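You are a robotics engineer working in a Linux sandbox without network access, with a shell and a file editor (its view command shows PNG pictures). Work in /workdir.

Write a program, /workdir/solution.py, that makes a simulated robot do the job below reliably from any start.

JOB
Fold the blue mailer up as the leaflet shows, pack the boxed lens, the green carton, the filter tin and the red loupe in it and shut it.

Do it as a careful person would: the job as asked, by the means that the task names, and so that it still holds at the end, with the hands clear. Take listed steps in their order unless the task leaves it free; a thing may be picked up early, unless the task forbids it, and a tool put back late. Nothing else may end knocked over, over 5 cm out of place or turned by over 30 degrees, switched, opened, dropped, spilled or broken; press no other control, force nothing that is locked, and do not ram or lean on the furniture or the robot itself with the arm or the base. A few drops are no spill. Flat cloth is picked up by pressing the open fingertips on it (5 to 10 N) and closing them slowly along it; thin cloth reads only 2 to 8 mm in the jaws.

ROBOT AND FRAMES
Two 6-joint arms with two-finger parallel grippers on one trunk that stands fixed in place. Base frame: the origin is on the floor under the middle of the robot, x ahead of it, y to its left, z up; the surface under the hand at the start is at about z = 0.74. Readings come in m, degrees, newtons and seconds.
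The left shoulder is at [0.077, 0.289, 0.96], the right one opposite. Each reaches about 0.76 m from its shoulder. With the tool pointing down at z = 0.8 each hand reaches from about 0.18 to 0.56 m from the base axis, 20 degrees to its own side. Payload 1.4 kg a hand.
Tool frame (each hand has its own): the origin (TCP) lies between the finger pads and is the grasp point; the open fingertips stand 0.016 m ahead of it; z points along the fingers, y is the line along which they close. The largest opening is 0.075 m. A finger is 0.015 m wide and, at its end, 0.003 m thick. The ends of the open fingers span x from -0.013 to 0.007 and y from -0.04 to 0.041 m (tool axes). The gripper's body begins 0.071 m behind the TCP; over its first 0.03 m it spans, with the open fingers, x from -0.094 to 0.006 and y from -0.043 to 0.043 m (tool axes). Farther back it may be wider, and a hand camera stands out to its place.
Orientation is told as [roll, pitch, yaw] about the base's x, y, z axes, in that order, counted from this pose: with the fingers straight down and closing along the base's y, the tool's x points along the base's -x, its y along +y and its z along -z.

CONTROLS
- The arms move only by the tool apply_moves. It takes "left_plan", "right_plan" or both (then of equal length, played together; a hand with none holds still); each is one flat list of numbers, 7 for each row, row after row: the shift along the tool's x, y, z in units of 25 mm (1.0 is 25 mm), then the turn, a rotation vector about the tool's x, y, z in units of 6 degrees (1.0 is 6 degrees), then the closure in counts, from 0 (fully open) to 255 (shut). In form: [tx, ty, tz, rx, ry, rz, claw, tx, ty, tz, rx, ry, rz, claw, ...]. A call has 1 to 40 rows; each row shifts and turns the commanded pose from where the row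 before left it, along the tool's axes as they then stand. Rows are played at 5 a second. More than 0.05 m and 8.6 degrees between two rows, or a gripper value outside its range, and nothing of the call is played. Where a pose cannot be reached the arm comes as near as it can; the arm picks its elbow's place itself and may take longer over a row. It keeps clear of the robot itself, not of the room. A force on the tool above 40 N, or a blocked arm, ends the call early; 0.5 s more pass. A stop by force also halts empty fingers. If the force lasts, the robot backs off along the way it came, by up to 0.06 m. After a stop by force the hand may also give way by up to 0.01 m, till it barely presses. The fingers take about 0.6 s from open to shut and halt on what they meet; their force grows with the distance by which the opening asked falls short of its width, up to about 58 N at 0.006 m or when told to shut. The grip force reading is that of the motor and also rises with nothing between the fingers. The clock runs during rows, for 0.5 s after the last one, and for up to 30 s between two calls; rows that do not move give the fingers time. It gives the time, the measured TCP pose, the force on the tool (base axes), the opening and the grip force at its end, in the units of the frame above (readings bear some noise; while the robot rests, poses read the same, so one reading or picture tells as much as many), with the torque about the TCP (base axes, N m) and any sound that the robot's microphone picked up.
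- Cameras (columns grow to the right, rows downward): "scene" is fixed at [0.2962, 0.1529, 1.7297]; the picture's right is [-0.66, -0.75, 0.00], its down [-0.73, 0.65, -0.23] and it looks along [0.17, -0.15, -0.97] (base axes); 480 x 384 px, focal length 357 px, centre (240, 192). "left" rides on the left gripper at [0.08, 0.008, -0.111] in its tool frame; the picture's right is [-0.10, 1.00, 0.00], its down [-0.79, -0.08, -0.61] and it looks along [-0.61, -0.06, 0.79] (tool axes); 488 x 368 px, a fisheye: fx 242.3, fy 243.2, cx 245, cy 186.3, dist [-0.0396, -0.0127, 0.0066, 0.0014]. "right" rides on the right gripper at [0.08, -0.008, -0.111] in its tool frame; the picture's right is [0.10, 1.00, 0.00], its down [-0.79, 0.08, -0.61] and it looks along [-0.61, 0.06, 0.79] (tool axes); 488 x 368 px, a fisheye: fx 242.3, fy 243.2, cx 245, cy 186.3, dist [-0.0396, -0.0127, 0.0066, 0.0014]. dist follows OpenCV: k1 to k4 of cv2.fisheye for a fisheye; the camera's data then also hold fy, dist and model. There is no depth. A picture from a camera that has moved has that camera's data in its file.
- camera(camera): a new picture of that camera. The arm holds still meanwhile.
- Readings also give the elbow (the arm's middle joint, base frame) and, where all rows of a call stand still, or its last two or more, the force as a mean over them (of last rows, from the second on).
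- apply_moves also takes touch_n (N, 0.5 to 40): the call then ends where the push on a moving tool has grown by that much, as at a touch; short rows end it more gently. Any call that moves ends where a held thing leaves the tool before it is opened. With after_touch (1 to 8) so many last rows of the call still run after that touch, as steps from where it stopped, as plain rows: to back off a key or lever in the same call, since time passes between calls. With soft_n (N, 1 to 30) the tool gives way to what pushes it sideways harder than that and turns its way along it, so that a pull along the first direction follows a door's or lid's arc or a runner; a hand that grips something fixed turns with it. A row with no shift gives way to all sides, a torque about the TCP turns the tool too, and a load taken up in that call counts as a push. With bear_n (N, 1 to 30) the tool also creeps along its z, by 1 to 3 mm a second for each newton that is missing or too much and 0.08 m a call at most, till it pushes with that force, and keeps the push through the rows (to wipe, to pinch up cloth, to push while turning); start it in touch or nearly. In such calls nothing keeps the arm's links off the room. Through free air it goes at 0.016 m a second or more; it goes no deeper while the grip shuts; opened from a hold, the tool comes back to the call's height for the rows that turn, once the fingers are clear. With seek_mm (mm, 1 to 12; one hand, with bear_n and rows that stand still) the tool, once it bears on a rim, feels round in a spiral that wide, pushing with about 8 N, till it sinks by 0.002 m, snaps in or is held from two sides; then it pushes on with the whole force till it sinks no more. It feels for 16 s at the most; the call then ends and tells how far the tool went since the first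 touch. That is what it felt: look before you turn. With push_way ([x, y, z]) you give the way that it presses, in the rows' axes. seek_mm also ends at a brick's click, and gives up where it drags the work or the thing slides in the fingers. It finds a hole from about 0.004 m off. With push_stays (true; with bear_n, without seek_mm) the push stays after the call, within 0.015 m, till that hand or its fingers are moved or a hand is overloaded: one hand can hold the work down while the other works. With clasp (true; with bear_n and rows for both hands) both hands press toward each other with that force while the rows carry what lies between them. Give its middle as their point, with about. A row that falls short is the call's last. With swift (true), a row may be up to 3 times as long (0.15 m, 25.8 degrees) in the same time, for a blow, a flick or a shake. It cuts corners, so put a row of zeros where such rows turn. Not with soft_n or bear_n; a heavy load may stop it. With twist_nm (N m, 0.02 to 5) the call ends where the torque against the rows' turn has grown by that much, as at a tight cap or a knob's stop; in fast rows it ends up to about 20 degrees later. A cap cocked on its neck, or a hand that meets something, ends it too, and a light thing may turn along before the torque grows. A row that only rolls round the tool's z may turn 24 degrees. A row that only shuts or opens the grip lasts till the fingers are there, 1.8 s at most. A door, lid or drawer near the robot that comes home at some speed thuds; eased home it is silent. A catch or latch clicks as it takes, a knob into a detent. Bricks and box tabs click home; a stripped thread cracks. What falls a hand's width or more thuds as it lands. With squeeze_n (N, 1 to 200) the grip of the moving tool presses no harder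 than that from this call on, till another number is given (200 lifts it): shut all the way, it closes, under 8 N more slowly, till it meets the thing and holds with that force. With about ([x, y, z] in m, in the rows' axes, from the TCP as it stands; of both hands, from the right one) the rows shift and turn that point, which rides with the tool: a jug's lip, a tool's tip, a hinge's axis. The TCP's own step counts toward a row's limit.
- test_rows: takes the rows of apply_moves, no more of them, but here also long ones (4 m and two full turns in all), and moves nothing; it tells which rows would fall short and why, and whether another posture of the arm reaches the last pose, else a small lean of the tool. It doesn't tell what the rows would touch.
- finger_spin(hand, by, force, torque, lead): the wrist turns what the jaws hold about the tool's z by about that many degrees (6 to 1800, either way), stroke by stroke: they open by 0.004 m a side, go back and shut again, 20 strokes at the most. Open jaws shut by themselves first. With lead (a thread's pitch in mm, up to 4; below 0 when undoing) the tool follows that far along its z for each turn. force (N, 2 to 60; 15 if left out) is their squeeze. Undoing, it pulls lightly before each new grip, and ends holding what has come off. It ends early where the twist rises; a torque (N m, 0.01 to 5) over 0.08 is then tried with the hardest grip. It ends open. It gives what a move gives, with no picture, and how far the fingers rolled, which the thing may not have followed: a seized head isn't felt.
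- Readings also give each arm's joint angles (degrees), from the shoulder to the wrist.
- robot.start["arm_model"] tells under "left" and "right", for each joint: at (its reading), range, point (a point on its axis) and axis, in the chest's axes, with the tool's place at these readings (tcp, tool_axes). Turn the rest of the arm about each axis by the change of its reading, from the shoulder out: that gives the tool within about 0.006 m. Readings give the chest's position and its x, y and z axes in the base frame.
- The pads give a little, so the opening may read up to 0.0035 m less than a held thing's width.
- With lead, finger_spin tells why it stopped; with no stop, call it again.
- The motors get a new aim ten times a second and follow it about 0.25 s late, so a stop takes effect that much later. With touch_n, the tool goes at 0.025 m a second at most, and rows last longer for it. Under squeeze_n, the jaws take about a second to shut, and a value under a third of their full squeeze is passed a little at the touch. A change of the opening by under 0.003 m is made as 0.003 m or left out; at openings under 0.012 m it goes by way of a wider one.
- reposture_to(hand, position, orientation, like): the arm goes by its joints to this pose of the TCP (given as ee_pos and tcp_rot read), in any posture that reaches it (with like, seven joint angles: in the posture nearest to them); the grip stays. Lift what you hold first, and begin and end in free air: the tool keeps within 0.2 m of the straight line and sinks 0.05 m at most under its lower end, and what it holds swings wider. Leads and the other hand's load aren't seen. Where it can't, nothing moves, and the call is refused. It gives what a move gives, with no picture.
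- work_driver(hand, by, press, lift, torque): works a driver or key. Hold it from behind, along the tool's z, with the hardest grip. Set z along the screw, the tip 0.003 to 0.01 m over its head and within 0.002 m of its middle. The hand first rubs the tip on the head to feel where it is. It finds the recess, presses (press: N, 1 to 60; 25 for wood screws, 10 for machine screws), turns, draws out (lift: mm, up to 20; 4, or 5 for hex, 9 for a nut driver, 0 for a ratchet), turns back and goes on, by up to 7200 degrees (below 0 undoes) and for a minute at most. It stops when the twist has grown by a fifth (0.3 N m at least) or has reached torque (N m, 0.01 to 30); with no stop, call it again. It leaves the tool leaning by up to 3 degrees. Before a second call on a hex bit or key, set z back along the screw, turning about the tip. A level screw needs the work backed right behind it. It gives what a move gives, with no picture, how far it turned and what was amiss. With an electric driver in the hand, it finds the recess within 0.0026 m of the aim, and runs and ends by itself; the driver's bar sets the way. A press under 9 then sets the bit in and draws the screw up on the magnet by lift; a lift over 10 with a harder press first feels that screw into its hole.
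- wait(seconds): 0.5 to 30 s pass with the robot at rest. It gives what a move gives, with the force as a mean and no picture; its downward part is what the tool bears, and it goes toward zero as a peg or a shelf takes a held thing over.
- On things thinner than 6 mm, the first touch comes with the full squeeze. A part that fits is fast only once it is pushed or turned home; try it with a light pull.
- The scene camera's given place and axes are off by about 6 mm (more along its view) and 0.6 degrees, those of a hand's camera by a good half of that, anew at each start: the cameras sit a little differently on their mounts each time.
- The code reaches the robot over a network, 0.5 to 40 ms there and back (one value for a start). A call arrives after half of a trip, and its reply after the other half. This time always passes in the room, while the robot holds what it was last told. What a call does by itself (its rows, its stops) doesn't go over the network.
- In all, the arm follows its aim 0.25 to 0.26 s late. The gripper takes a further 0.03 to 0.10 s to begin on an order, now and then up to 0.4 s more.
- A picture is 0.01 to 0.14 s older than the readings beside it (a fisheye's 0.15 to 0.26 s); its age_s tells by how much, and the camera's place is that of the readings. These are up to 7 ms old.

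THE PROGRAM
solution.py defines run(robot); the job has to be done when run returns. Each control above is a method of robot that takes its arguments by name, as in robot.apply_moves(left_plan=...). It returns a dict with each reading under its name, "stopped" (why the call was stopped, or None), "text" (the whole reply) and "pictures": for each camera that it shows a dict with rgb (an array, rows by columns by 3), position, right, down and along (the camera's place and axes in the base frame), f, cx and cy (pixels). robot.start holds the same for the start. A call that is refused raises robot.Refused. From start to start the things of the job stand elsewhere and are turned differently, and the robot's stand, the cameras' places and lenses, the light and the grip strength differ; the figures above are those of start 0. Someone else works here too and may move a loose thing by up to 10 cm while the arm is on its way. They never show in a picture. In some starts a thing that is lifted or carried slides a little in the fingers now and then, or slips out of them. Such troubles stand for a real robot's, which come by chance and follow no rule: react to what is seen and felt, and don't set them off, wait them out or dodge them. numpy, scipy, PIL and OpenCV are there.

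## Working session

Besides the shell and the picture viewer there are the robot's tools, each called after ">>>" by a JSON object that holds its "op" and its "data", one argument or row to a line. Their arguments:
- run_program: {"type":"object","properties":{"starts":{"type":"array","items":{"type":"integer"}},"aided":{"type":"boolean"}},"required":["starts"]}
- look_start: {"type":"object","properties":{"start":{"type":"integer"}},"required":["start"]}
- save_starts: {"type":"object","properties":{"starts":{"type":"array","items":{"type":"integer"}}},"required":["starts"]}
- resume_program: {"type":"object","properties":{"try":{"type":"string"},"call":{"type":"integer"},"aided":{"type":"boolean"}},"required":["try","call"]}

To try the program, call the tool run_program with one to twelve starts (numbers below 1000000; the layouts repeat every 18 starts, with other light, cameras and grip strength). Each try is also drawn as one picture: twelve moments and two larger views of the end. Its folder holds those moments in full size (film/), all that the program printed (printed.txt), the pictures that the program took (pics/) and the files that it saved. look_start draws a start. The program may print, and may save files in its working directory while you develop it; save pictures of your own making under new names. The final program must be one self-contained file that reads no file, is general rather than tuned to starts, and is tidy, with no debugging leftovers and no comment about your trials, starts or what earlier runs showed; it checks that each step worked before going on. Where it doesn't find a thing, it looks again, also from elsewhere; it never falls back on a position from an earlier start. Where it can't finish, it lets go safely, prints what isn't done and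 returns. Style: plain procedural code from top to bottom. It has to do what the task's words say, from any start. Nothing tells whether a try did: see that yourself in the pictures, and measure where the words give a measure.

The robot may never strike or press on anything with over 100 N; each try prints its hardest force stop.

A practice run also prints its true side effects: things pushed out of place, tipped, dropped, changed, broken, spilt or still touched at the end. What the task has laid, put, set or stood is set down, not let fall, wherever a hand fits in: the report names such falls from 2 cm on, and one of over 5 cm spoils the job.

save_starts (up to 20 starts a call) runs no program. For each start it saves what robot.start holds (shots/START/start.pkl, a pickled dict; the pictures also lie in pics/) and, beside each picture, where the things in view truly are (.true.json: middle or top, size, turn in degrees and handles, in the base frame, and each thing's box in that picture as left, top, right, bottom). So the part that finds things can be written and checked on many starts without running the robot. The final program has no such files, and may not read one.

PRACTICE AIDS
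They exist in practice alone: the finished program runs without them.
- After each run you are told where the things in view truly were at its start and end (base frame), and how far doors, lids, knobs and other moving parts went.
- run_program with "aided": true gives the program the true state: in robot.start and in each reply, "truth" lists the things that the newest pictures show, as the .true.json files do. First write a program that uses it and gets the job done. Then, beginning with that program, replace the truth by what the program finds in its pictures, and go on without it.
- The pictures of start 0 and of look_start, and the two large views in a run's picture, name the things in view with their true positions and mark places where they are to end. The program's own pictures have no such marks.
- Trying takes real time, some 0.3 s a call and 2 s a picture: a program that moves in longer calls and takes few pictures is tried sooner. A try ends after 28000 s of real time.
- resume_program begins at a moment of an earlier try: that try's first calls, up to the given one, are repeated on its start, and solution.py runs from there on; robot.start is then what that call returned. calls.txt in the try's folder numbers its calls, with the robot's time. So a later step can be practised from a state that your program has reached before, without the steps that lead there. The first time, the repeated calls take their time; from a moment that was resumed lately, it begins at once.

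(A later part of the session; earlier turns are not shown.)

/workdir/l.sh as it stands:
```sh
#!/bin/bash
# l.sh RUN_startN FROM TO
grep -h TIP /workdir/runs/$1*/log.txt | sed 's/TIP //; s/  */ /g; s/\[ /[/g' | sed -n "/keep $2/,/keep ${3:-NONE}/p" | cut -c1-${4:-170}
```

```bash
cd /workdir; cat src/g_pack.py src/h_job.py
```

```text
# ---------------------------------------------------------------- packing and shutting

def look_over(x, y):
    """A picture of this spot from a hand that is brought over it, or None if no hand gets there."""
    options = []
    for hand in world.hands.values():
        around = obstacles(hand)
        for heading, pitch in itertools.product(range(-90, 91, 30), (0, 20)):
            pose = mark(hand, (0, -60, 110 + pitch), (0, pitch, 0), OPEN, frame=own_frame(hand, x, y, heading))
            options.append((min(ease(hand, [pose], around), 40) + 60 * min(hand.side * y, 0) - abs(heading) / 30, hand, pose))
    room, hand, pose = max(options, key=lambda option: option[0])
    if room > 10:
        with suppress(Trouble):
            rest(other(hand))
            travel(hand, pose)
            return look(hand.name)


def find_item(name):
    """Look for a thing from above, and if that fails with the hands, from one spot after the other."""
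    score, place = spot_item(look("scene"), name)
    spots = [(world.far - back, y) for back in (0.34, 0.12) for y in (-0.41, -0.14, 0.13, 0.38)]
    last = world.items.pop(name, place)[:2]
    spots = [last, place[:2], *sorted(spots, key=lambda spot: np.hypot(*np.subtract(spot, last)))]
    for spot in spots:
        found(name, score, place)
        if score > 0.55:
            break
        view = look_over(*spot)
        if view:
            score, place = spot_item(view, name, spot, (0.15, 0.15))
    if score <= 0.55:
        raise Trouble(f"the {name} is not to be seen")
    world.items[name] = place


def grasp_mark(hand, frame, pitch, gap, back=0, up=0, roll=0):
    """The hand on a thing that stands at the frame's origin, or drawn back and up from there (mm)."""
    return mark(hand, (0, -2 - back, 7 + up), (0, pitch, roll), gap, frame=frame)


def way_in(hand, frame, pitch, gap):
    """Marks down to a thing. From the first, the hand's camera looks at it as steeply as the arm's reach allows."""
    lean = max(pitch, 0) * np.interp(np.hypot(frame[0][0] - 0.06, frame[0][1] - 0.3 * hand.side), (0.46, 0.58), (0.5, 1))
    back = 10 if pitch >= 0 else -5
    return [grasp_mark(hand, frame, min(lean, pitch), gap, back, 50 + lean), grasp_mark(hand, frame, pitch, gap, back, 25),
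            grasp_mark(hand, frame, pitch, gap)]


def grasps(name, pitches, turns):
    """Ways to take a thing, the easiest first: (ease, hand, heading, pitch). At no turn it is taken by its ends."""
    x, y, yaw = world.items[name]
    headings = range(-160, 181, 20) if ITEMS[name].round else [yaw + 90 + turn for turn in turns]
    found = []
    for hand in world.hands.values():
        around = obstacles(hand, name)
        for heading, pitch in itertools.product(headings, pitches):
            room = ease(hand, way_in(hand, own_frame(hand, x, y, heading), pitch, OPEN), around)
            found.append((min(room, 50) + 30 * min(hand.side * y, 0) - abs(pitch) / 10, hand, heading, pitch))
    return sorted(found, key=lambda grasp: -grasp[0])


def check_grip(hand):
    if read_gap(hand) < 25 and not D.dry:
        raise Trouble(f"the {hand.load.name} has slipped out of the fingers")


def pick(hand, name, heading, pitch):
    """Look at a thing from close by, take it and lift it."""
    item, (x, y, yaw) = ITEMS[name], world.items[name]
    rest(other(hand))
    travel(hand, way_in(hand, own_frame(hand, x, y, heading), pitch, OPEN)[0])
    score, place = spot_item(look(hand.name), name, (x, y), (0.03, 0.03))
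    found(name, score, place, 'close')
    if D.dry: score, place = 1, (x, y, yaw)
    turn = 0 if item.round else wrap(place[2] - yaw, 180)
    if score < 0.45 or np.hypot(place[0] - x, place[1] - y) > 0.02 or abs(turn) > 15:
        raise Trouble(f"the {name} is no longer where it was")
    frame = own_frame(hand, *place[:2], heading + turn)
    glide(hand, *way_in(hand, frame, pitch, OPEN)[1:])
    if fingertip(hand, 0, frame)[2] > 15:
        raise Trouble(f"the fingers do not get down beside the {name}")
    glide(hand, *[grasp_mark(hand, frame, pitch, 0)] * 8, squeeze_n=8)
    note(hand, 'grip')
    width = item.size[0] if abs(wrap(heading - yaw - 90, 180)) < 45 else item.size[1]
    if not width - 6 < read_gap(hand) < width + 2.5 and not D.dry:
        raise Trouble(f"the fingers have not caught the {name} squarely")
    hand.load = SimpleNamespace(name=name, frame=frame, pitch=pitch)
    glide(hand, grasp_mark(hand, frame, pitch, 0, 0, 10), grasp_mark(hand, frame, pitch, 0, 10 * np.sign(pitch), 50), step=10)
    note(hand, 'lifted')
    check_grip(hand)


def put_down(hand, frame, pitch):
    """Stand the load on the table."""
    travel(hand, way_in(hand, frame, pitch, 0)[0])
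    glide(hand, *way_in(hand, frame, pitch, 0)[1:])
    check_grip(hand)
    hand.load, marks = None, way_in(hand, frame, pitch, OPEN)
    glide(hand, *[marks[-1]] * 3, *marks[-2::-1], squeeze_n=200)


def lower_into_mailer(hand):
    name, box = hand.load.name, world.box
    item = ITEMS[name]
    origin = np.array([box["x"], box["y"], 0]) + rot(Z, box["yaw"]) @ [-item.place[0], item.place[1], 0] / 1000
    frame = own_frame(hand, *origin[:2], box["yaw"] + 90)
    way = ((50, 105, 0), (50, 45, 0), (30, 15, 0), (5, 7, 0)) if item.place[1] > 0 else ((10, 105, 8), (9, 33, 8), (6, 15, 3), (4, 5, 0))
    roll = -7 * np.sign(hand.side * item.place[0])       # away from the wall and the wing

    def marks(gap):
        return [grasp_mark(hand, frame, item.pitch + lean, gap, back, up, roll) for back, up, lean in (*way, (0, 3, 0))]

    travel(hand, marks(0)[0])
    check_grip(hand)
    glide(hand, *marks(0)[1:])
    note(hand, 'set')
    check_grip(hand)
    if fingertip(hand)[2] > 24:
        raise Trouble(f"the {name} does not get down into the mailer")
    gap, hand.load = item.size[0] + 6, None
    world.packed.append(name)
    del world.items[name]
    glide(hand, *[marks(gap)[-1]] * 4, *marks(gap)[-2::-1], squeeze_n=200)
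    note(hand, 'out')
    rest(hand)


def park(name):
    """Stand a thing at the side of the table, turned so that it can be packed from there."""
    item, plans = ITEMS[name], []
    for room, hand, heading, pitch in grasps(name, (0, 15, 30, 45, 55, -15, -30), (0, 90, 180, 270))[:3]:
        turn = 0 if item.round else wrap(heading - world.items[name][2] - 90, 180)
        around = obstacles(hand, name)
        for x, facing, flip in itertools.product((0.39, 0.45, 0.51, 0.57), range(-60, 61, 30), (1, -1)):
            put, take = (own_frame(hand, x, 0.4 * hand.side, facing + extra) for extra in (turn * flip, 0))
            rooms = [ease(hand, way_in(hand, frame, lean, OPEN), around) for frame, lean in ((put, pitch), (take, item.pitch))]
            plans.append((min(room, *rooms) + min(*rooms, 70) / 4, hand, heading, pitch, put, facing))
    _, hand, heading, pitch, put, facing = max(plans, key=lambda plan: plan[0])
    log('TIP', 'park', name, _, hand.name, heading, pitch, put[0], facing)
    pick(hand, name, heading, pitch)
    put_down(hand, put, pitch)
    world.items[name] = (*put[0][:2], facing + 90)
    rest(hand)


def clear_away(name):
    """Take a thing out of the work place, if it stands there."""
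    if world.troubled:
        find_item(name)
    place = world.items[name][:2]
    if abs(place[1]) < 0.34 or cKDTree(card_points(world.box)[:, :2]).query(place)[0] < 0.07:
        park(name)


def pack(name):
    if name in world.packed:
        return
    if world.troubled:
        find_item(name)
    if grasps(name, [ITEMS[name].pitch], (0, 180))[0][0] < 8:
        park(name)
    room, hand, heading, pitch = grasps(name, [ITEMS[name].pitch], (0, 180))[0]
    log('TIP', name, room, hand.name, heading, pitch)
    pick(hand, name, heading, pitch)
    lower_into_mailer(hand)
    observe()


def astride(hand, lid, tuck, lean, gap, on_lid=4, on_tuck=1.5):
    """One fingertip on the lid and one on the tuck flap, to both sides of their crease."""
    (along, out), (down, front) = (np.array([polar(1, angle + 90), polar(1, angle)]) for angle in (lid, lid + tuck))
    back = np.linalg.solve(np.c_[along, down], 2 * (out - front) - polar(gap, lean))[0]
    v, z = 59 + (115 - back) * along + 2 * out
    return mark(hand, (0, v, z), (90, 35, -lean), gap, 1, (0, *(-on_lid * out - on_tuck * front)))


def shut_lid(hand):
    """Lead the lid down with one finger while the other keeps the tuck flap in, then press the lid home."""
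    def tip(v, z, lean, gap, load=0):
        return mark(hand, (0, v, z), (90, 35, -lean), gap, 1, (0, 0, -load))

    travel(hand, tip(68, 215, 0, 48))
    glide(hand, tip(68, 178, 0, 48))
    for a in [(0, 105, 0, 42, 0, 2), (15, 110, 3, 40, 3), (30, 114, 6, 38), (45, 117, 12, 38), (58, 120, 20, 38), (67, 120, 25, 38), (75, 118, 28, 38)]:
        glide(hand, astride(hand, *a)); note(hand, a[:2], 1)
    for a in [(-18, 80, 10, 55, 4), (-26, 70, -5, 70, 5), (-32, 60, -8, 70, 6), (-32, 60, -8, 70, 14)]:
        glide(hand, tip(*a)); note(hand, a, 1)
    demand(fingertip(hand, 1)[2] < 65, "the lid does not go down")
    glide(hand, tip(-32, 60, -8, 70), tip(-32, 100, -8, 70))
    world.box.update(lid=90, tuck=92)
    rest(hand)
    confirm("lid", 50)
# ---------------------------------------------------------------- the job

def recover():
    """Bring the hands to rest, stand a thing that is still held back on the table, and look at the mailer anew."""
    withdraw()
    for hand in world.hands.values():
        if hand.load:
            with suppress(Trouble):
                put_down(hand, hand.load.frame, hand.load.pitch)
                rest(hand)
    if world.box:
        with suppress(Trouble):
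            observe(**{panel: 10 for panel in ("back", "outerL", "outerR") if 10 < world.box[panel] < 87})


def attempt(what, tries, step):
    """Do a step again till it passes its checks. Tells whether it did."""
    for count in range(tries):
        world.troubled = count > 0
        try:
            step()
            return True
        except Trouble as trouble:
            print(f"Trying to {what}: {trouble}.")
            failed(trouble)
            recover()
    return False


def lid_hand():
    """The hand on the lid's side of the mailer."""
    return world.hands[1 if abs(wrap(world.box["yaw"])) < 90 else -1]


def in_the_middle(step, *arguments):
    """Do a step once the mailer, if it has crept away, is back in its place."""
    turn_mailer(world.hands[1])
    step(*arguments)


def list_steps():
    """Each step of the job: what it is, how often it may be tried, and the function that does it."""
    left, right = world.hands.values()
    steps = [("measure the arms", 2, measure_robot)]
    steps += [(f"find the {name}", 2, partial(find_item, name)) for name in ITEMS]
    steps += [(f"clear the {name} away", 6, partial(clear_away, name)) for name in ITEMS]
    steps += [("slide the mailer into place", 2, station_mailer),
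              ("crease the front wall", 3, lambda: start_front_wall(other(lid_hand()))),
              ("fold the tuck flap", 3, lambda: fold_tuck(lid_hand())),
              ("fold the back wall", 3, lambda: fold_back_wall(lid_hand())),
              ("fold the front wall", 3, lambda: fold_front_wall(other(lid_hand()))),
              ("turn the mailer", 3, lambda: turn_mailer(lid_hand()))]
    for hand in (right, left):
        steps += [(f"fold the {hand.name} back ear", 3, partial(in_the_middle, fold_back_ear, hand)),
                  (f"fold the {hand.name} front ear", 3, partial(in_the_middle, fold_front_ear, hand)),
                  (f"crease the {hand.name} side", 3, partial(in_the_middle, crease_side, hand)),
                  (f"lock the {hand.name} side", 3, partial(in_the_middle, close_side, hand))]
    steps += [("fold the lid's wings", 3, partial(in_the_middle, fold_wings)),
              ("straighten the mailer", 3, partial(turn_mailer, left))]
    steps += [(f"pack the {name}", 6, partial(pack, name)) for name in ITEMS]
    return steps + [("shut the lid", 3, partial(shut_lid, right))]


def run(robot):
    vars(world).update(robot=robot, reply=robot.start, box={}, items={}, packed=[], far=0.6, scene_error=np.zeros(6), clicks=0)
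    world.hands = {1: make_hand("left", 1), -1: make_hand("right", -1)}
    steps = list_steps()
    while steps and attempt(*steps[0]):
        steps.pop(0)
    print("Not done: " + ", ".join(step[0] for step in steps) + "." if steps else "The mailer is folded, packed and shut.")
```

```bash
cd /workdir; cat dev/h.py; cat src/b_blank.py
```

```text
# dev harness: exec()s the parts of src/ into this namespace
import glob,pickle,json,sys,os,copy
sys.path.insert(0,'/workdir/dev')
for _f in sorted(glob.glob('/workdir/src/[a-y]_*.py')): exec(compile(open(_f).read(),_f,'exec'))
import model as _m
np.set_printoptions(suppress=True,linewidth=200,precision=3)
D=SimpleNamespace(skip=False,fine=False,dry=False,n=0,truth={},pics=[],sounds=[],warn={},tag='')
def log(*a):
    if D.dry: return
    with open('log.txt','a') as f: print(*a,file=f)
class Spy:
    def __init__(s,r):
        s.r=r;s.start=r.start;s.Refused=getattr(r,'Refused',KeyError);s.eat(r.start)
    def eat(s,r):
        for t in r.get('truth',[]): D.truth[t['name'].replace('blue mailer ','')]=t
        for k in ('sound','sounds','heard'):
            if r.get(k): D.sounds.append(str(r[k]))
        D.sounds+=[l for l in r.get('text','').split('\n') if 'click' in l or 'thud' in l]
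        odd=[l for l in r.get('text','').split('\n') if re.search('reach|short|near|stopp|limit|block|slower',l)]
        if odd: log('TIP ODD',D.n,' '.join(odd)[:260])
    def __getattr__(s,n):
        def f(**k):
            r=getattr(s.r,n)(**k);D.n+=1;s.eat(r)
            if n=='camera' and not D.dry: D.pics.append(dict(n=D.n,tag=D.tag,cam=k['camera'],pic=r['pictures'][k['camera']],truth=r.get('truth'),reply={a:b for a,b in world.reply.items() if a not in('pictures','truth','text')},box=dict(world.box)))
            return r
        return f
def true_angles(): return {n:D.truth[w]['now'] for n,w in _m.TRUE.items() if w in D.truth}
def true_box():
    if D.dry: return
    m=D.truth['blue mailer'];world.box.update(x=m['centre'][0],y=m['centre'][1],yaw=m['yaw'],**true_angles());true_items()
def state():
    if 'blue mailer' not in D.truth: return ''
    m=D.truth['blue mailer'];a=true_angles();old=getattr(D,'shown',{});a.update(X=m['centre'][0]*1000,Y=m['centre'][1]*1000,yaw=m['yaw'],tilt=m['tilt'])
    ch={k:v for k,v in a.items() if abs(v-old.get(k,0))>=1.5};D.shown={**old,**ch}
    return ' '.join(f'{k}={v:.0f}' for k,v in ch.items())
def note(hand,t='',finger=0):
    if D.dry: return
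    F=box_frame(hand)[1].T@world.reply[hand.name+'_force']
    log('TIP',D.n,hand.name[0],t,np.round(fingertip(hand,finger)).astype(int),'F',np.round(F).astype(int),'g%.0f'%read_gap(hand),'o%.0f'%np.linalg.norm(world.reply[other(hand).name+'_force']),state(),*set(D.sounds));D.sounds=[]
def snap(*cams):
    for c in cams or ('scene',): world.robot.camera(camera=c)
def keep(name):
    if D.dry: return
    log('TIP == keep',name,'call',D.n,state())
    pickle.dump(dict(w={k:v for k,v in vars(world).items() if k not in('robot','reply')},n=D.n,truth=D.truth),open(f'keep_{name}.pkl','wb'))
def old_cal(hand,B):
    hand.true=SimpleNamespace(at=B['at']-B['off'],range=B['rng'],points=B['pt'],axes=B['ax'],tcp=B['tcp'],R=B['R'],sag=B['sag'],mount_turn=B['mR'],mount_shift=B['mt']);hand.level=TABLE;take_over(hand)
def begin(robot,cal=None,keepfile=None):
    world.robot=Spy(robot);world.reply=robot.start;world.box={};world.far=0.6;world.items={};world.scene_error=np.zeros(6);world.clicks=0
    if keepfile:
        k=pickle.load(open(glob.glob(f'/workdir/runs/{keepfile[0]}*/keep_{keepfile[1]}.pkl')[0],'rb'));vars(world).update(k['w']);D.n=k['n'];D.truth={**k['truth'],**D.truth}
        for h in world.hands.values(): vars(h).setdefault('friction',FRICTION_BAND);vars(h).setdefault('level',TABLE+(0.0028 if keepfile[0]=='079' else 0));vars(h).setdefault('load',None);vars(h).setdefault('holds',None);h.force=h.force if len(h.force)==6 else wrench(h.force,h.aim[1]@TIP)
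        if D.dry: D.truth=k['truth'];robot.sync()
        else: world.reply=world.robot.wait(seconds=0.5)
    else:
        world.hands={1:make_hand('left',1),-1:make_hand('right',-1)}
        if cal:
            B=pickle.load(open(f'/workdir/dev/{cal}.pkl','rb'))
            for h in world.hands.values(): old_cal(h,B[h.name])
    if (cal or keepfile) and not hasattr(world.hands[1],'rest'): v=look('scene');[choose_rest(h,v) for h in world.hands.values()]
    return world.hands[1],world.hands[-1]
def finish():
    if not D.dry: pickle.dump(D.pics,open('pics.pkl','wb'))
    for k,v in D.warn.items(): print('  near',k,v)
def panel_points():
    if not hasattr(D,'pp'):
        D.pp={}
        for n,v in _m.PAN.items():
            P=np.array(v[3],np.float32);g=np.mgrid[P[:,0].min():P[:,0].max()+1:6,P[:,1].min():P[:,1].max()+1:6].reshape(2,-1).T
            e=np.vstack([np.linspace(a,b,int(np.linalg.norm(a-b)/4)+2) for a,b in zip(P,np.roll(P,1,0))])
            g=np.vstack([e]+[p for p in g if cv2.pointPolygonTest(P,tuple(map(float,p)),False)>0]);D.pp[n]=np.c_[g/1000,np.zeros(len(g))]
    F=_m.frames(world.box);R=rot(Z,world.box['yaw']);t=np.array([world.box['x'],world.box['y'],.7415])
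    return {n:(P@F[n][0].T+F[n][1])@R.T+t for n,P in D.pp.items()}
_send=send
def send(hand,path,**k):
    if D.dry and world.box:
        from scipy.spatial import cKDTree
        o=other(hand);O=arm_balls(o,o.q,o.gap);q=hand.q;PP=panel_points();names=sum([[n]*len(P) for n,P in PP.items()],[]);T=cKDTree(np.vstack(list(PP.values())))
        for p,R,gap,F in path:
            q,e=true_solve(hand,p,R,q);B=arm_balls(hand,q,gap);C=B[np.r_[2:11,13:len(B)]];d,i=T.query(C[:,:3]);d-=C[:,3]
            at=np.round(box_frame(hand)[1].T@(p+R@TIP-box_frame(hand)[0])*1000).astype(int)
            for key,v,lim in [('other',ball_gap(B,O)*1e3,20),('trunk',min(trunk_gap(hand,q),trunk_gap(hand,q+lead(hand,q,F)))*1e3,8),('cmdother',ball_gap(arm_balls(hand,q+lead(hand,q,F),gap),arm_balls(o,o.q+lead(o,o.q,o.force),o.gap))*1e3,10),('joint',joint_margin(hand.arm,q),4),('miss',-e*1e3,-1),('table',(C[:,2]-C[:,3]).min()*1e3-740,3),(names[i[d.argmin()]],d.min()*1e3,4)]:
                kk=(D.tag,hand.name[0],key)
                if v<lim and v<D.warn.get(kk,(1e9,))[0]: D.warn[kk]=(round(v),at)
    return _send(hand,path,**k)
class Fake:
    def __init__(s,n):
        s.start=pickle.load(open(f'/workdir/shots/{n}/start.pkl','rb'));s.r=dict(s.start,text='',stopped=None);D.dry=True
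        s.start['truth']=json.load(open(f'/workdir/shots/{n}/pics/000_scene.true.json'))['things']
    def sync(s):
        for h in world.hands.values():
            p,R=chain(h.arm,h.q)[:2]
            s.r.update({h.name+'_ee_pos':p,h.name+'_tcp_rot':Rotation.from_matrix(R@DOWN).as_euler('xyz',degrees=True),h.name+'_gripper_width':max(h.gap,0.002),h.name+'_joint angles':np.insert(h.q,2,0)})
        world.reply=s.r
    def apply_moves(s,**k): s.sync();return s.r
    def camera(s,camera): return dict(s.r,pictures=s.start['pictures'])
    def wait(s,seconds): return s.r
    def reposture_to(s,**k): s.sync();return s.r
def assume(**k):
    if D.dry: world.box.update(k)
def record(f):
    """run f in a dry run; returns the balls of every row"""
    global send
    out=[];s0=send
    def s1(hand,path,**k):
        q=hand.q
        for p,R,gap,F in path: q=true_solve(hand,p,R,q)[0];out.append(arm_balls(hand,q,gap))
        return _send(hand,path,**k)
    send=s1
    try: f()
    finally: send=s0
    return out
def best_hold(hand,path,cands,n=6,gap=0):
    from scipy.spatial import cKDTree
    P=np.vstack(path[::2]);res=[];PP=np.vstack(list(panel_points().values()));T=cKDTree(PP[PP[:,2]>.748])
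    for place,tool in cands:
        m=mark(hand,place,tool,gap);q,e=true_solve(hand,*m[:2])
        if e>1e-3: continue
        B=arm_balls(hand,q,gap/1000);g=[ball_gap(B,P)*1e3-10,(T.query(B[:,:3])[0]-B[:,3]).min()*1e3+5,min(trunk_gap(B),trunk_gap(arm_balls(hand,q+lead(hand,q,wrench(-20*Z,m[1]@TIP)),gap/1000)))*1e3+3,joint_margin(hand.arm,q)*2,((B[:,2]-B[:,3])[np.r_[2:11,13:len(B)]].min()-.74)*1e3+20]
        res.append((round(min(g)),place,tool,np.round(g)))
    for r in sorted(res,key=lambda r:-r[0])[:n]: print(*r)
from contextlib import contextmanager
@contextmanager
def session(robot,cal=None,keepfile=None):
    try: yield begin(robot,cal,keepfile)
    except Exception as e:
        import traceback
        tb=' < '.join(f'{f.name}:{f.lineno}' for f in traceback.extract_tb(e.__traceback__)[:1:-1])
        msg=f'TIP FAIL {type(e).__name__} {e} | {tb} | '+' '.join(l for l in world.reply.get('text','').split('\n') if 'reach' in l or 'short' in l)[:400]
        msg+=' '.join(f" {h.name[0]}:{np.round(fingertip(h))} F{world.reply[h.name+'_force']} q{np.round(h.q)}" for h in world.hands.values()) if world.box else ''
        log(msg,'' if D.dry else state());D.dry and print(msg)
    finally: finish()
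def step(tag,f,*a,**k):
    D.tag=tag;f(*a);assume(**k);snap();true_box();keep(tag)

def true_items():
    for n in ITEMS:
        if n in D.truth: world.items[n]=(*D.truth[n]['centre'][:2],D.truth[n]['yaw'])
def item_state():
    o,A=box_frame(world.hands[1])
    log('TIP items',*[f"{n.split()[1]}{np.round(A.T@(np.array(D.truth[n]['centre'])-o)*1000).astype(int)} {wrap(D.truth[n]['yaw']-world.box['yaw'],180):.0f} t{D.truth[n]['tilt']}" for n in ITEMS if n in D.truth])

def overlay(view,box,pose=None,k=2):
    o=cv2.resize(np.uint8(view.rgb),None,fx=k,fy=k,interpolation=cv2.INTER_CUBIC)
    for rim in card_rims(box,view.t): cv2.polylines(o,[np.int32((project(view,rim,pose)+.5)*k*16-8)],True,(255,255,0),1,cv2.LINE_AA,4)
    return o
def mont(ims,n=4,W=1440,path='/tmp/v.png'):
    w=W//n;h=int(w*ims[0].shape[0]/ims[0].shape[1]);ims=[cv2.resize(i,(w,h),interpolation=cv2.INTER_AREA) for i in ims];ims+=[ims[0]*0]*(-len(ims)%n)
    cv2.imwrite(path,np.vstack([np.hstack(ims[i:i+n]) for i in range(0,len(ims),n)])[...,::-1])
PIV={'front':(0,-59),'back':(0,59),'lid':(0,117.3),'tuck':(0,232),'fear':(90,-88.3),'bear':(90,88.3),'outer':(93,0),'top':(151.5,0),'inner':(158,0),'wing':(82,173)}
def true_state(T,fresh=None):
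    """pose and angles in the true base frame"""
    m=T['blue mailer'];ang={n:T[w]['now'] for n,w in _m.TRUE.items() if w in T};P=panel_poses(dict(x=0,y=0,yaw=0,**ang));A=[[0,0]];B=[m['centre'][:2]]
    for n,w in _m.TRUE.items():
        if w in T and (fresh is None or w in fresh) and (n in('front','back','outerL','outerR') or abs(ang.get(PANELS[n].parent,0))+abs(ang.get(PANELS[PANELS[n].parent].parent,0))+abs(ang.get('back',0))*(n in('tuck','wingL','wingR'))<1):
            p=PIV[n.rstrip('LR')];A.append((P[n][0]@[p[0]*(-1 if n[-1]=='L' else 1)/1e3,p[1]/1e3,0]+P[n][1])[:2]);B.append(T[w]['pivot'][:2])
    A=np.array(A);B=np.array(B);a=A-A.mean(0);b=B-B.mean(0)
    yaw=np.degrees(np.arctan2((a[:,0]*b[:,1]-a[:,1]*b[:,0]).sum(),(a*b).sum())) if len(A)>3 else m['yaw']
    yaw=m['yaw']+np.clip(wrap(yaw-m['yaw']),-.5,.5);c=(B.mean(0)-rot(Z,yaw)[:2,:2]@A.mean(0));c=m['centre'][:2]+np.clip(c-m['centre'][:2],-5e-4,5e-4)
    return dict(x=c[0],y=c[1],yaw=yaw,**ang)
def to_mine(x,y,yaw):
    d,s=getattr(world,'gauge',(0,np.zeros(2)));return (*(rot(Z,d)[:2,:2]@[x,y]+s),yaw+d)
def truth_box():
    b=true_state(D.truth,D.fresh);b['x'],b['y'],b['yaw']=to_mine(b['x'],b['y'],b['yaw']);return b
def set_gauge():
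    if D.dry or not D.truth: return
    b=true_state(D.truth,D.fresh);d=wrap(world.box['yaw']-b['yaw']);world.gauge=(d,np.array([world.box['x'],world.box['y']])-rot(Z,d)[:2,:2]@[b['x'],b['y']])
    log('TIP gauge %.1f %.1f yaw %.2f far %.3f'%((world.box['x']-b['x'])*1e3,(world.box['y']-b['y'])*1e3,d,world.far))
def true_box():
    if not D.dry: world.box.update(truth_box());true_items()
def true_items():
    for n in ITEMS:
        if n in D.truth: world.items[n]=to_mine(*D.truth[n]['centre'][:2],D.truth[n]['yaw'])
D.fresh=None
_look=look
def look(name):
    v=_look(name)
    if not D.dry:
        if D.pics[-1]['truth']: D.fresh={t['name'].replace('blue mailer ','') for t in D.pics[-1]['truth']}
        D.pics[-1].update(view={k:x for k,x in vars(v).items() if k not in('rgb','blue','free','votes')},free=np.packbits(v.free>0),gauge=getattr(world,'gauge',None),all=dict(D.truth),items=dict(world.items))
    return v
def snap(*cams):
    for c in cams or ('scene',): look(c)

def seen(box,share,fits):
    if D.dry or not D.pics[-1]['truth'] or not hasattr(world,'gauge'): return log('TIP seen %.2f'%share,*('%s=%.0f'%(k,v*(1000 if k in'xy' else 1)) for k,v in box.items() if k in('x','y','yaw','back','front')))
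    b=truth_box();e={k:wrap(box.get(k,0)-v)*(1000 if k in'xy' else 1) for k,v in b.items()}
    log('TIP seen %.2f n%d'%(share,len(fits)),*('%s%+.1f'%(k,e[k]) for k in('x','y','yaw')),*('%s%+.0f(%.0f)'%(k,v,b[k]) for k,v in e.items() if k not in('x','y','yaw') and abs(v)>(4 if k in('back','front') else 12)))

def found(name,score,place,how=''):
    e=''
    if not D.dry and name in D.truth and hasattr(world,'gauge'):
        t=to_mine(*D.truth[name]['centre'][:2],D.truth[name]['yaw']);e='err %.0f %.0f %.0f'%((place[0]-t[0])*1e3,(place[1]-t[1])*1e3,0 if ITEMS[name].round else wrap(place[2]-t[2],180))
    log('TIP found',how,name,'%.2f'%score,np.round(place,3),e)
# ---------------------------------------------------------------- the mailer

def arc(x, y, radius, first, last, count):
    return [np.add((x, y), polar(radius, angle)) for angle in np.linspace(first, last, count)]


def rim_points(corners, step):
    """Points (m) round a flat outline (mm), about this many mm apart."""
    corners = np.c_[np.array(corners), np.zeros(len(corners))]
    return np.vstack([np.linspace(a, b, int(np.linalg.norm(b - a) / step) + 1, endpoint=False)
                      for a, b in zip(corners, np.roll(corners, -1, 0))]) / 1000


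def make_panels():
    """Each panel of the flat blank: its parent, a point and the axis of its crease, its outline (mm).

    The origin is the middle of the base, y points to the lid and x to the right.
    """
    panels = {
        "base": (None, (0, 0), X, [(-93, -59), (93, -59), (93, 59), (-93, 59)]),
        "front": ("base", (0, -59), -X, [(-90, -117), *arc(0, -117, 10.5, 180, 0, 7), (90, -117), (90, -59), (-90, -59)]),
        "back": ("base", (0, 59), X, [(-90, 59), (90, 59), (90, 117), (-90, 117)]),
        "lid": ("back", (0, 117), X, [(-83, 117), (83, 117), (83, 232), (-83, 232)]),
        "tuck": ("lid", (0, 232), X, [(-78, 232), (78, 232), *arc(58, 263, 20, 0, 90, 5), *arc(-58, 263, 20, 90, 180, 5)]),
    }
    for sign, side in ((1, "R"), (-1, "L")):
        for name, parent, x, outline in (
                ("fear", "front", 90, [(90, -116), (121, -113), (145, -99), (145, -62), (90, -61)]),
                ("bear", "back", 90, [(90, 61), (145, 62), (145, 99), (121, 113), (90, 116)]),
                ("outer", "base", 93, [(93, -59.5), (151.5, -59.5), (151.5, 59.5), (93, 59.5)]),
                ("top", "outer" + side, 151.5, [(151.5, -57), (158, -57), (158, 57), (151.5, 57)]),
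                ("inner", "top" + side, 158, [(158, -56), (215, -54), (215, 54), (158, 56)]),
                ("wing", "lid", 82, [(82, 120), (95, 123), (110, 134), (122, 150), (131, 167), (131, 209), (82, 225)])):
            panels[name + side] = (parent, (sign * x, 0), -sign * Y, [(sign * a, b) for a, b in outline][::sign])
    return {name: SimpleNamespace(parent=parent, pivot=np.array([*pivot, 0]) / 1000, axis=axis, rim=rim_points(outline, 5))
            for name, (parent, pivot, axis, outline) in panels.items()}


PANELS = make_panels()


def panel_poses(box):
    """Axes and origin of each panel in the base frame, for a mailer at this place and with these fold angles."""
    poses = {}
    for name, panel in PANELS.items():
        if panel.parent is None:
            poses[name] = rot(Z, box["yaw"]), np.array([box["x"], box["y"], TABLE + 0.0015])
        else:
            (R, t), fold = poses[panel.parent], rot(panel.axis, box.get(name, 0))
            poses[name] = R @ fold, t + R @ (panel.pivot - fold @ panel.pivot)
    return poses


def card_points(box):
    """Points all over the card."""
    points = []
    for name, (R, t) in panel_poses(box).items():
        rim = PANELS[name].rim
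        points += [(rim * share + rim.mean(0) * (1 - share)) @ R.T + t for share in (1, 0.75, 0.5, 0.25)]
    return np.vstack(points)


# ---------------------------------------------------------------- the things to pack

def disc(width, z, x=0, y=0):
    return np.c_[np.array(arc(x, y, width / 2, 0, 345, 24)), np.full(24, z)] / 1000


def patch(length, width, z, x=0, y=0):
    return np.array([(x + a * length / 2, y + b * width / 2, z) for a, b in ((1, 1), (-1, 1), (-1, -1), (1, -1))]) / 1000


def make_item(size, place, pitch, sides, *top):
    """Size (mm), place in the mailer (mm to the left and to the back), the pitch of the hand that gets it there, and looks.

    The looks are the colour of the sides, then shapes on top with their colours, all as multiples of the table's colour.
    """
    round_ = size[0] == size[1]
    foot = disc(size[0], 0) if round_ else patch(*size[:2], 0)
    return SimpleNamespace(size=size, round=round_, outline=foot[:, :2], place=place, pitch=pitch,
                           layers=[(np.vstack([foot, top[0][0]]), sides), *top])


ITEMS = {
    "boxed lens": make_item((52, 36, 27), (32, 33), 43, (1.0, 0.95, 0.9), (patch(52, 36, 27), (1.65, 1.6, 1.5)),
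                            (patch(52, 7, 27, 0, 14.5), (0.4, 1.0, 0.97)), (patch(24, 17, 27, 11, -2.5), (1.35, 1.3, 1.25)),
                            (disc(16, 27, -14, -2), (0.25, 0.25, 0.3)), (disc(10, 27, -14, -2), (0.85, 0.8, 1.35))),
    "green carton": make_item((56, 34, 22), (-31, 33), 43, (0.2, 0.68, 0.28), (patch(56, 34, 22), (0.43, 1.25, 0.6)),
                              (patch(48, 6, 22, 0, 5), (1.05, 1.6, 1.1)), (patch(32, 6, 22, 0, -9), (0.8, 1.4, 0.9))),
    "filter tin": make_item((45, 45, 20), (32, -17), 27, (0.9, 0.9, 0.9), (disc(45, 20), (1.3, 1.3, 1.3)),
                            (disc(36, 20), (1.7, 0.88, 0.36))),
    "red loupe": make_item((38, 38, 28), (-30, -16), 27, (1.0, 0.27, 0.27), (disc(31, 28), (1.5, 0.32, 0.35)),
                           (disc(21, 28), (0.64, 0.66, 1.27))),
}


def item_points(name):
    """Points on the rim and the top of a thing."""
    item, (x, y, yaw) = ITEMS[name], world.items[name]
    rim = np.vstack(np.linspace(item.outline, np.roll(item.outline, 1, 0), 2 if item.round else 8))
    layers = [np.c_[rim * share, np.full(len(rim), item.size[2] * height / 1000)] for share, height in ((1, 0.4), (1, 1), (0.4, 1))]
    return np.vstack(layers) @ rot(Z, yaw).T + [x, y, TABLE]
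```

```bash
cd /workdir; cat src/c_move.py
```

```text
# ---------------------------------------------------------------- moving

FRICTION_BAND = np.array([0.25, 0.7, 0.5, 0.45, 0.45, 0.35])    # degrees that a joint trails its command
PLAY = np.array([0, 0, 0, 0.6, 0.6, 0.6])                        # degrees per N m that the readings miss
GIVE = np.degrees(1 / np.array([75, 75, 75, 11, 11, 10])) + PLAY  # degrees per N m in all
MOST_LEAD = 0.108                                                # a command farther ahead counts as blocked
TIP = np.array([0.004, 0, 0.0135])                               # the shut fingertips in the tool frame
PALM = np.array([0.006, 0, -0.071])                               # the palm's edge on the camera's side
SWEEP = np.array([7, 7, 6, 4, 3, 2])                             # mm that the hand moves for a degree of each joint


def read_pose(hand):
    turn = Rotation.from_euler("xyz", world.reply[hand.name + "_tcp_rot"], degrees=True)
    return np.array(world.reply[hand.name + "_ee_pos"]), turn.as_matrix() @ DOWN


def read_joints(hand):
    return solve(hand.arm, *read_pose(hand), np.array(world.reply[hand.name + "_joint angles"])[JOINTS])[0]


def read_gap(hand):
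    return world.reply[hand.name + "_gripper_width"] * 1000


def wrench(force, lever):
    return np.r_[force, np.cross(lever, force)]


def measured_pose(hand):
    q = read_joints(hand)
    _, R, J, _ = chain(hand.arm, q)
    return true_pose(hand, q + PLAY * (J.T @ wrench(world.reply[hand.name + "_force"], R @ TIP)))


def take_over(hand):
    """Go on from where the readings say that the hand is."""
    hand.sent, hand.q = read_pose(hand), read_joints(hand)
    hand.aim, hand.force, hand.trail = true_pose(hand, hand.q), np.zeros(6), np.zeros(6)


def command(hand):
    """Tell the robot the pose that was last sent outright. Rows are only steps, and one that falls short shifts all after it."""
    p, R = hand.sent
    turn, joints = Rotation.from_matrix(R @ DOWN).as_euler("xyz", degrees=True), world.reply[hand.name + "_joint angles"]
    with suppress(world.robot.Refused):
        world.reply = world.robot.reposture_to(hand=hand.name, position=p.tolist(), orientation=turn.tolist(), like=list(map(float, joints)))


def make_hand(name, side):
    arm = read_arm(world.robot.start, name)
    hand = SimpleNamespace(name=name, letter=name[0].upper(), side=side, arm=arm, true=bent_arm(arm, np.zeros(60)), load=None, holds=None,
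                           friction=FRICTION_BAND, level=TABLE + 0.0025)
    hand.gap = read_gap(hand) / 1000
    take_over(hand)
    return hand


def other(hand):
    return world.hands[-hand.side]


def lead(hand, q, force):
    """How far the joint commands have to lie ahead for the hand to press with this force and torque."""
    J = chain(hand.arm, q)[2]
    ahead = GIVE * (J.T @ force)
    return ahead * MOST_LEAD / max(np.linalg.norm(J[:3] @ np.radians(ahead)), MOST_LEAD)


def send(hand, path, **options):
    """Play a path of true TCP poses, each with an opening and the force that the tips are to press with."""
    rows, sources = [], []
    for index, (p, R, gap, force) in enumerate(path):
        q, miss = true_solve(hand, p, R, hand.q)
        if miss > 0.004:
            break
        hand.trail = np.clip(hand.trail + (q - hand.q) / 0.15, -1, 1)
        hand.q, hand.aim, hand.gap, hand.force = q, (p, R), gap, force
        q = q + lead(hand, q, force) + hand.friction * hand.trail
        first, last = hand.sent, chain(hand.arm, np.clip(q, *(hand.arm.range + [0.5, -0.5]).T))[:2]
        count = steps(first, last, 0.045, 8)
        for k in range(1, count + 1):
            (p0, R0), hand.sent = hand.sent, between(first, last, k / count)
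            rows.append([*(R0.T @ (hand.sent[0] - p0) / 0.025), *(np.degrees(rotvec(R0.T @ hand.sent[1])) / 6),
                         np.clip(255 * (1 - gap * 1000 / OPEN), 0, 255)])
            sources.append(index)
    for k in range(0, len(rows), 40):
        plan = [float(value) for row in rows[k:k + 40] for value in row]
        world.reply = world.robot.apply_moves(**{hand.name + "_plan": plan}, **options)
        world.clicks += "click" in world.reply["text"]
        why = world.reply["stopped"]
        if why:                            # a stop makes both arms slack
            partner = other(hand)
            pressing = (*partner.aim, partner.gap, partner.force)
            take_over(hand)
            take_over(partner)
            row = re.search(r"row (\d+).*held thing left", why)
            if row and not hand.load:      # card that gives way between the fingers reads as a thing that left them
                if pressing[3].any():
                    glide(partner, pressing)
                return send(hand, path[sources[min(k + int(row[1]) - 1, len(rows) - 1)]:], **options)
            raise Trouble(f"the {hand.name} arm was stopped: {why}")
        if "out of reach" in world.reply["text"]:
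            take_over(hand)
            command(hand)
            raise Trouble(f"the {hand.name} arm fell short of a pose")
    if miss > 0.004:
        raise Trouble(f"a pose is out of the {hand.name} arm's reach")


def glide(hand, *marks, step=6, **options):
    """Move in straight lines through the marks, by this many mm a row."""
    path, last = [], (*hand.aim, hand.gap, hand.force)
    for mark in marks:
        count = max(steps(last, mark, step / 1000, 5), int(np.linalg.norm(mark[3] - last[3]) / 3) + 1)
        for share in np.arange(1, count + 1) / count:
            path.append((*between(last, mark, share), *(a + (b - a) * share for a, b in zip(last[2:], mark[2:]))))
        last = mark
    send(hand, path, **options)


def follow(hand, *marks, most=8):
    """Lead the fingertips through the marks. Where they lag, push harder, by up to this many N."""
    extra = np.zeros(3)
    for p, R, gap, force in marks:
        for _ in range(3):
            glide(hand, (p, R, gap, force + wrench(extra, R @ TIP)))
            place, axes = measured_pose(hand)
            lag, J = p + R @ TIP - place - axes @ TIP, chain(hand.arm, hand.q)[2][:3]
            extra = extra + 0.8 * np.linalg.solve(J * np.radians(GIVE) @ J.T, lag)
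            extra *= most / max(np.linalg.norm(extra), most)
            if np.linalg.norm(lag) < 0.004:
                break
        D.fine and note(hand, f'  lag {np.linalg.norm(lag) * 1e3:.0f} x{np.round(box_frame(hand)[1].T @ extra)}', -1)


def obstacles(hand, but=None):
    """What the hand has to keep clear of: the other arm, and points on the card and the things."""
    partner = other(hand)
    points = [item_points(name) for name in world.items if name not in (but, hand.load and hand.load.name)]
    points.append(card_points(world.box) if world.box else np.zeros((1, 3)))
    return arm_balls(partner, partner.q, partner.gap), cKDTree(np.vstack(points))


def clearance(hand, q, gap, around, floor=TABLE + 0.03):
    """The least distance of the arm from the other arm, the trunk, the table, the leaflet, the card and the things."""
    balls = arm_balls(hand, q, gap)
    return min(ball_gap(balls, around[0]) - 0.01, trunk_gap(hand, q), (balls[:, 2] - balls[:, 3]).min() - floor,
               (np.maximum(world.far + 0.03 + 0.25 * (balls[:, 2] - TABLE) - balls[:, 0], np.abs(balls[:, 1]) - 0.35) - balls[:, 3]).min(),
               (around[1].query(balls[:, :3])[0] - balls[:, 3]).min())


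def ease(hand, marks, around=None):
    """How well the arm can take these poses: its least room (mm) or twice its least joint margin (degrees)."""
    q, rooms = None, []
    for p, R, gap, force in marks:
        q, miss = true_solve(hand, p, R, q)
        if miss > 0.001:
            return -100
        rooms += [2 * joint_margin(hand.arm, q), 1000 * trunk_gap(hand, q + lead(hand, q, force))]
        rooms += [1000 * clearance(hand, q, gap, around, 0)] if around else []
    return min(rooms)


def joint_line(a, b):
    return np.linspace(a, b, int(np.abs((b - a) / [3, 3, 3, 5, 5, 7]).max()) + 2)[1:]


def find_way(hand, goal, gap, margin):
    """The shortest clear way to these joint angles that leads over some postures scattered round the direct one."""
    around, chance, count = obstacles(hand), np.random.default_rng(0), 400
    ends = [(q, clearance(hand, q, gap, around) - 0.003) for q in (hand.q, goal)]

    def clear(q):
        wanted = min(margin, *(room + np.abs(q - end).max() * margin / 38 for end, room in ends))
        return clearance(hand, q, gap, around) > wanted

    if all(map(clear, joint_line(hand.q, goal))):
        return joint_line(hand.q, goal)
    scatter = chance.normal(size=(count, 6)) * np.linspace(10, 130, count)[:, None] / SWEEP
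    nodes = np.clip(hand.q + chance.random((count, 1)) * (goal - hand.q) + scatter, *(hand.arm.range + [5, -5]).T)
    raised = [solve(hand.arm, p + height * Z, R, q)[0] for q, (p, R, _, _) in ((q, chain(hand.arm, q)) for q, _ in ends)
              for height in (0.04, 0.08, 0.13, 0.18, 0.24)]
    nodes = np.array([hand.q, *filter(clear, [*raised, *nodes]), goal])
    costs = cdist(nodes * SWEEP, nodes * SWEEP) + 20
    costs[-1, -1] = 0
    queue, ways = [(0, 0, 0, None)], {}
    for _ in range(4000):
        if not queue:
            break
        _, cost, node, before = heapq.heappop(queue)
        leg = [] if before is None or node in ways else list(joint_line(nodes[before], nodes[node]))
        if node not in ways and all(map(clear, leg[::3] + leg[1::3] + leg[2::3])):
            ways[node] = ways.get(before, []) + leg
            if node == len(nodes) - 1:
                return ways[node]
            for after in set(range(len(nodes))) - set(ways):
                heapq.heappush(queue, (cost + costs[node, after] + 1.5 * costs[after, -1], cost + costs[node, after], after, node))
    if margin > 0.01:
        return find_way(hand, goal, gap, 0.008)
    raise Trouble(f"no clear way for the {hand.name} arm")


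def travel(hand, mark):
    """Move to the mark by the joints, by a detour if the direct way is not clear."""
    goal, miss = true_solve(hand, *mark[:2])
    if miss > 0.002:
        raise Trouble(f"a pose is out of the {hand.name} arm's reach")
    way = find_way(hand, goal, OPEN / 1000 if hand.load else max(hand.gap, mark[2]), 0.025)
    send(hand, [(*true_pose(hand, q), *mark[2:]) for q in way[:-1]] + [mark, mark])
    if np.linalg.norm(read_pose(hand)[0] - chain(hand.arm, hand.q)[0]) > 0.005:
        before = np.linalg.norm(read_pose(hand)[0] - chain(hand.arm, hand.q)[0])
        command(hand)
        log('TIP resync', hand.name, round(before * 1e3), round(np.linalg.norm(read_pose(hand)[0] - chain(hand.arm, hand.q)[0]) * 1e3))


def tool_axes(yaw, pitch, roll):
    return rot(Z, yaw) @ rot(Y, roll) @ rot(X, pitch) @ np.array([[0, -1, 0], [-1, 0, 0], [0, 0, -1]])


def own_frame(hand, x=0.0, y=0.0, heading=0.0):
    """A hand's frame on the table: u to its own side, v away from the robot, z up."""
    return np.array([x, y, hand.level]), rot(Z, heading) @ np.c_[hand.side * Y, X, Z]


def box_frame(hand):
    """The hand's frame in the middle of the mailer's base, along its edges."""
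    return own_frame(hand, world.box["x"], world.box["y"], wrap(world.box["yaw"], 90))


def mark(hand, place, tool, gap=0, finger=0, force=(0, 0, 0), frame=None, at=TIP):
    """Fingertip place (mm), tool angles (yaw, pitch, roll), opening (mm) and force (N) in the hand's frame.

    At no yaw the fingers' fins point along v and they close along u. Pitch leans the hand toward the robot,
    roll to its own side. The place is that of the outer fingertip (finger 1), the inner one (-1) or their middle.
    """
    origin, axes = frame or box_frame(hand)
    R = tool_axes(*tool)
    p = np.array(place) / 1000 - R @ (TIP - Y * finger * gap / 2000)
    R = axes @ R @ np.diag([1, -hand.side, 1])
    return origin + axes @ p, R, gap / 1000, wrench(axes @ force, R @ at)


def fingertip(hand, finger=0, frame=None):
    """Where the fingertip is, in mm in the hand's frame."""
    origin, axes = frame or box_frame(hand)
    p, R = measured_pose(hand)
    return axes.T @ (p + R @ (TIP + Y * hand.side * finger * read_gap(hand) / 2000) - origin) * 1000


def shifted(hand, shift=(0, 0, 0), gap=None):
    """The hand's present aim, shifted by these mm in its frame and with no force."""
    gap = hand.gap if gap is None else gap / 1000
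    return hand.aim[0] + box_frame(hand)[1] @ shift / 1000, hand.aim[1], gap, np.zeros(6)


def rest(hand):
    if np.linalg.norm(hand.aim[0] - hand.rest[0]) > 0.001:
        travel(hand, (*hand.rest, hand.gap, np.zeros(6)))


def withdraw():
    """After a trouble: let go of the card, draw both hands back along their fingers and bring them to rest."""
    hands = sorted(world.hands.values(), key=lambda hand: -np.linalg.norm(hand.aim[0] - hand.rest[0]))
    for hand in hands:
        hand.holds, hand.load = None, hand.load if read_gap(hand) > 25 else None
        with suppress(Trouble):
            if not hand.load:
                glide(hand, *[shifted(hand, gap=min(read_gap(hand) + 18, OPEN))] * 3, squeeze_n=200)
            if hand.aim[0][2] < hand.rest[0][2] - 0.02:
                glide(hand, (hand.aim[0] - 0.03 * hand.aim[1][:, 2] + 0.04 * Z, *shifted(hand)[1:]), step=10)
    for hand in hands * 2:
        with suppress(Trouble):
            rest(hand)
```

```bash
cd /workdir; for s in 37 26 42 28 29; do echo "#### $s"; ./l.sh 110_start$s PackLoupe ShutLid | cut -c1-230 | tail -18; done
```

```text
#### 37
== keep PackLoupe call 714 
items lens[34 31 14] 1 t0 carton[-40 31 12] -4 t0 tin[25 -12 11] -35 t0 loupe[-37 -16 15] 86 t0
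717 r (0, 105) [-2 63 162] F [-2 0 2] g44 o1 lid=1 tuck=113
718 r (15, 110) [-1 34 149] F [-1 3 3] g41 o1 back=91 lid=12 tuck=115
719 r (30, 114) [-1 15 133] F [0 3 2] g40 o1 lid=28 tuck=118
720 r (45, 117) [-1 -3 116] F [-1 1 3] g36 o0 lid=45 tuck=120
721 r (58, 120) [0 -13 97] F [-1 1 3] g36 o1 lid=62 tuck=118
722 r (67, 120) [1 -19 86] F [-1 -1 2] g36 o1 lid=70
723 r (75, 118) [1 -22 73] F [-1 -1 3] g36 o1 lid=80 tuck=115
724 r (-18, 80, 10, 55, 4) [3 -15 75] F [0 0 2] g55 o0 lid=78 tuck=100
725 r (-26, 70, -5, 70, 5) [3 -13 68] F [1 0 2] g70 o0 lid=84 tuck=97
726 r (-32, 60, -8, 70, 6) [2 -15 59] F [0 1 3] g70 o1 lid=91 tuck=92
727 r (-32, 60, -8, 70, 14) [4 -16 57] F [1 -1 12] g70 o1 
seen 0.84 n0 x+1.5 y+0.9 yaw+0.1 fearL+127(-37)
confirm lid -254 258
== keep ShutLid call 730 
#### 26
== keep PackLoupe call 712 
items lens[41 25 15] -2 t0 carton[-27 20 13] 1 t0 tin[33 -31 12] 11 t0 loupe[-29 -28 16] -35 t0
715 r (0, 105) [-1 62 163] F [-2 1 1] g44 o1 lid=2 tuck=109
716 r (15, 110) [-1 34 150] F [-1 3 2] g41 o0 back=91 lid=13 tuck=112
717 r (30, 114) [-1 10 133] F [0 2 3] g38 o1 lid=32
718 r (45, 117) [0 -6 113] F [0 1 3] g38 o1 lid=49
719 r (58, 120) [0 -17 96] F [-1 0 1] g38 o1 lid=64 tuck=109
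720 r (67, 120) [1 -20 82] F [-1 0 3] g38 o0 lid=74
721 r (75, 118) [1 -22 73] F [-1 -2 4] g38 o1 lid=81 tuck=107
722 r (-18, 80, 10, 55, 4) [6 -17 74] F [0 0 2] g56 o1 tuck=99
723 r (-26, 70, -5, 70, 5) [5 -17 66] F [0 1 2] g70 o1 lid=85
724 r (-32, 60, -8, 70, 6) [5 -19 58] F [2 0 6] g70 o1 front=89 lid=91 tuck=96
725 r (-32, 60, -8, 70, 14) [5 -20 57] F [0 0 12] g70 o1 
seen 0.87 n0 x+1.2 y-1.1 yaw+0.0
confirm lid -21 24
== keep ShutLid call 728 
#### 42
== keep PackLoupe call 682 
items lens[26 42 15] -7 t0 carton[-41 49 13] -3 t0 tin[23 -9 12] 10 t0 loupe[-38 -7 16] -78 t0
685 r (0, 105) [0 62 161] F [-1 1 1] g44 o1 lid=2 tuck=110
686 r (15, 110) [0 35 150] F [-1 2 3] g41 o0 back=91 lid=14
687 r (30, 114) [0 11 132] F [-1 3 2] g38 o0 lid=33
688 r (45, 117) [1 -6 112] F [0 1 3] g38 o1 lid=50 tuck=108
689 r (58, 120) [2 -17 92] F [-1 0 2] g38 o1 lid=67 tuck=105
690 r (67, 120) [3 -19 82] F [1 0 3] g38 o1 lid=74
691 r (75, 118) [1 -22 71] F [-1 -1 2] g38 o0 lid=82 tuck=103
692 r (-18, 80, 10, 55, 4) [5 -16 73] F [0 0 4] g55 o1 lid=80 tuck=98
693 r (-26, 70, -5, 70, 5) [4 -14 66] F [0 1 3] g70 o1 lid=85
694 r (-32, 60, -8, 70, 6) [5 -17 58] F [1 0 5] g70 o1 lid=91 tuck=96
695 r (-32, 60, -8, 70, 14) [5 -18 57] F [1 0 13] g70 o1 
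seen 0.80 n0 x+1.8 y-1.5 yaw-0.7 lid+22(68)
confirm lid 0 0
== keep ShutLid call 698 lid=68 tuck=103
#### 28
== keep PackLoupe call 701 
items lens[44 31 14] -2 t0 carton[-25 31 12] -0 t0 tin[35 -18 11] 4 t0 loupe[-26 -15 15] 45 t0
704 r (0, 105) [-1 62 160] F [-2 3 2] g44 o1 lid=2 tuck=115
705 r (15, 110) [-1 32 147] F [0 3 2] g40 o1 back=91 lid=14
706 r (30, 114) [-2 9 131] F [-2 2 3] g36 o1 lid=33 tuck=116
707 r (45, 117) [-1 -9 110] F [-2 2 1] g36 o1 lid=52 tuck=112
708 r (58, 120) [0 -20 91] F [-1 0 2] g36 o1 lid=67 tuck=110
709 r (67, 120) [0 -24 80] F [0 -1 3] g36 o1 lid=75
710 r (75, 118) [1 -26 70] F [0 0 3] g36 o1 lid=83 tuck=108
711 r (-18, 80, 10, 55, 4) [3 -21 72] F [0 -1 2] g55 o1 lid=81 tuck=98
712 r (-26, 70, -5, 70, 5) [3 -18 65] F [0 -1 3] g70 o1 lid=86
713 r (-32, 60, -8, 70, 6) [3 -20 58] F [1 0 4] g70 o1 lid=91 tuck=95
714 r (-32, 60, -8, 70, 14) [3 -22 56] F [1 -1 13] g70 o1 
seen 0.78 n0 x+0.5 y-0.3 yaw+0.3 lid+21(69)
confirm lid 0 0
== keep ShutLid call 717 lid=69 tuck=102
#### 29
== keep PackLoupe call 767 
items lens[49 28 14] -1 t0 carton[-20 32 12] 1 t0 tin[43 -18 11] 70 t0 loupe[-17 -13 15] -53 t0
770 r (0, 105) [-1 64 160] F [-1 1 2] g44 o0 lid=1 tuck=115
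771 r (15, 110) [-1 35 147] F [-2 3 2] g40 o1 lid=13 tuck=117
772 r (30, 114) [-2 12 132] F [-2 1 4] g37 o1 lid=30 tuck=119
773 r (45, 117) [-1 -6 112] F [-1 0 3] g37 o1 lid=49 tuck=118
774 r (58, 120) [0 -17 93] F [-1 0 3] g37 o1 lid=66 tuck=115
775 r (67, 120) [1 -21 81] F [-1 -1 3] g37 o0 lid=74
776 r (75, 118) [1 -23 70] F [-1 -2 3] g37 o1 lid=83 tuck=113
777 r (-18, 80, 10, 55, 4) [4 -17 72] F [1 0 2] g55 o1 lid=80 tuck=98 X=395
778 r (-26, 70, -5, 70, 5) [3 -15 65] F [1 0 3] g70 o1 lid=86
779 r (-32, 60, -8, 70, 6) [3 -17 59] F [1 0 6] g70 o1 lid=91 tuck=96
780 r (-32, 60, -8, 70, 14) [3 -18 57] F [0 0 13] g70 o1 
seen 0.85 n0 x+0.2 y+0.2 yaw+0.1 lid+22(68)
confirm lid 0 0
== keep ShutLid call 783 lid=68 tuck=103
```

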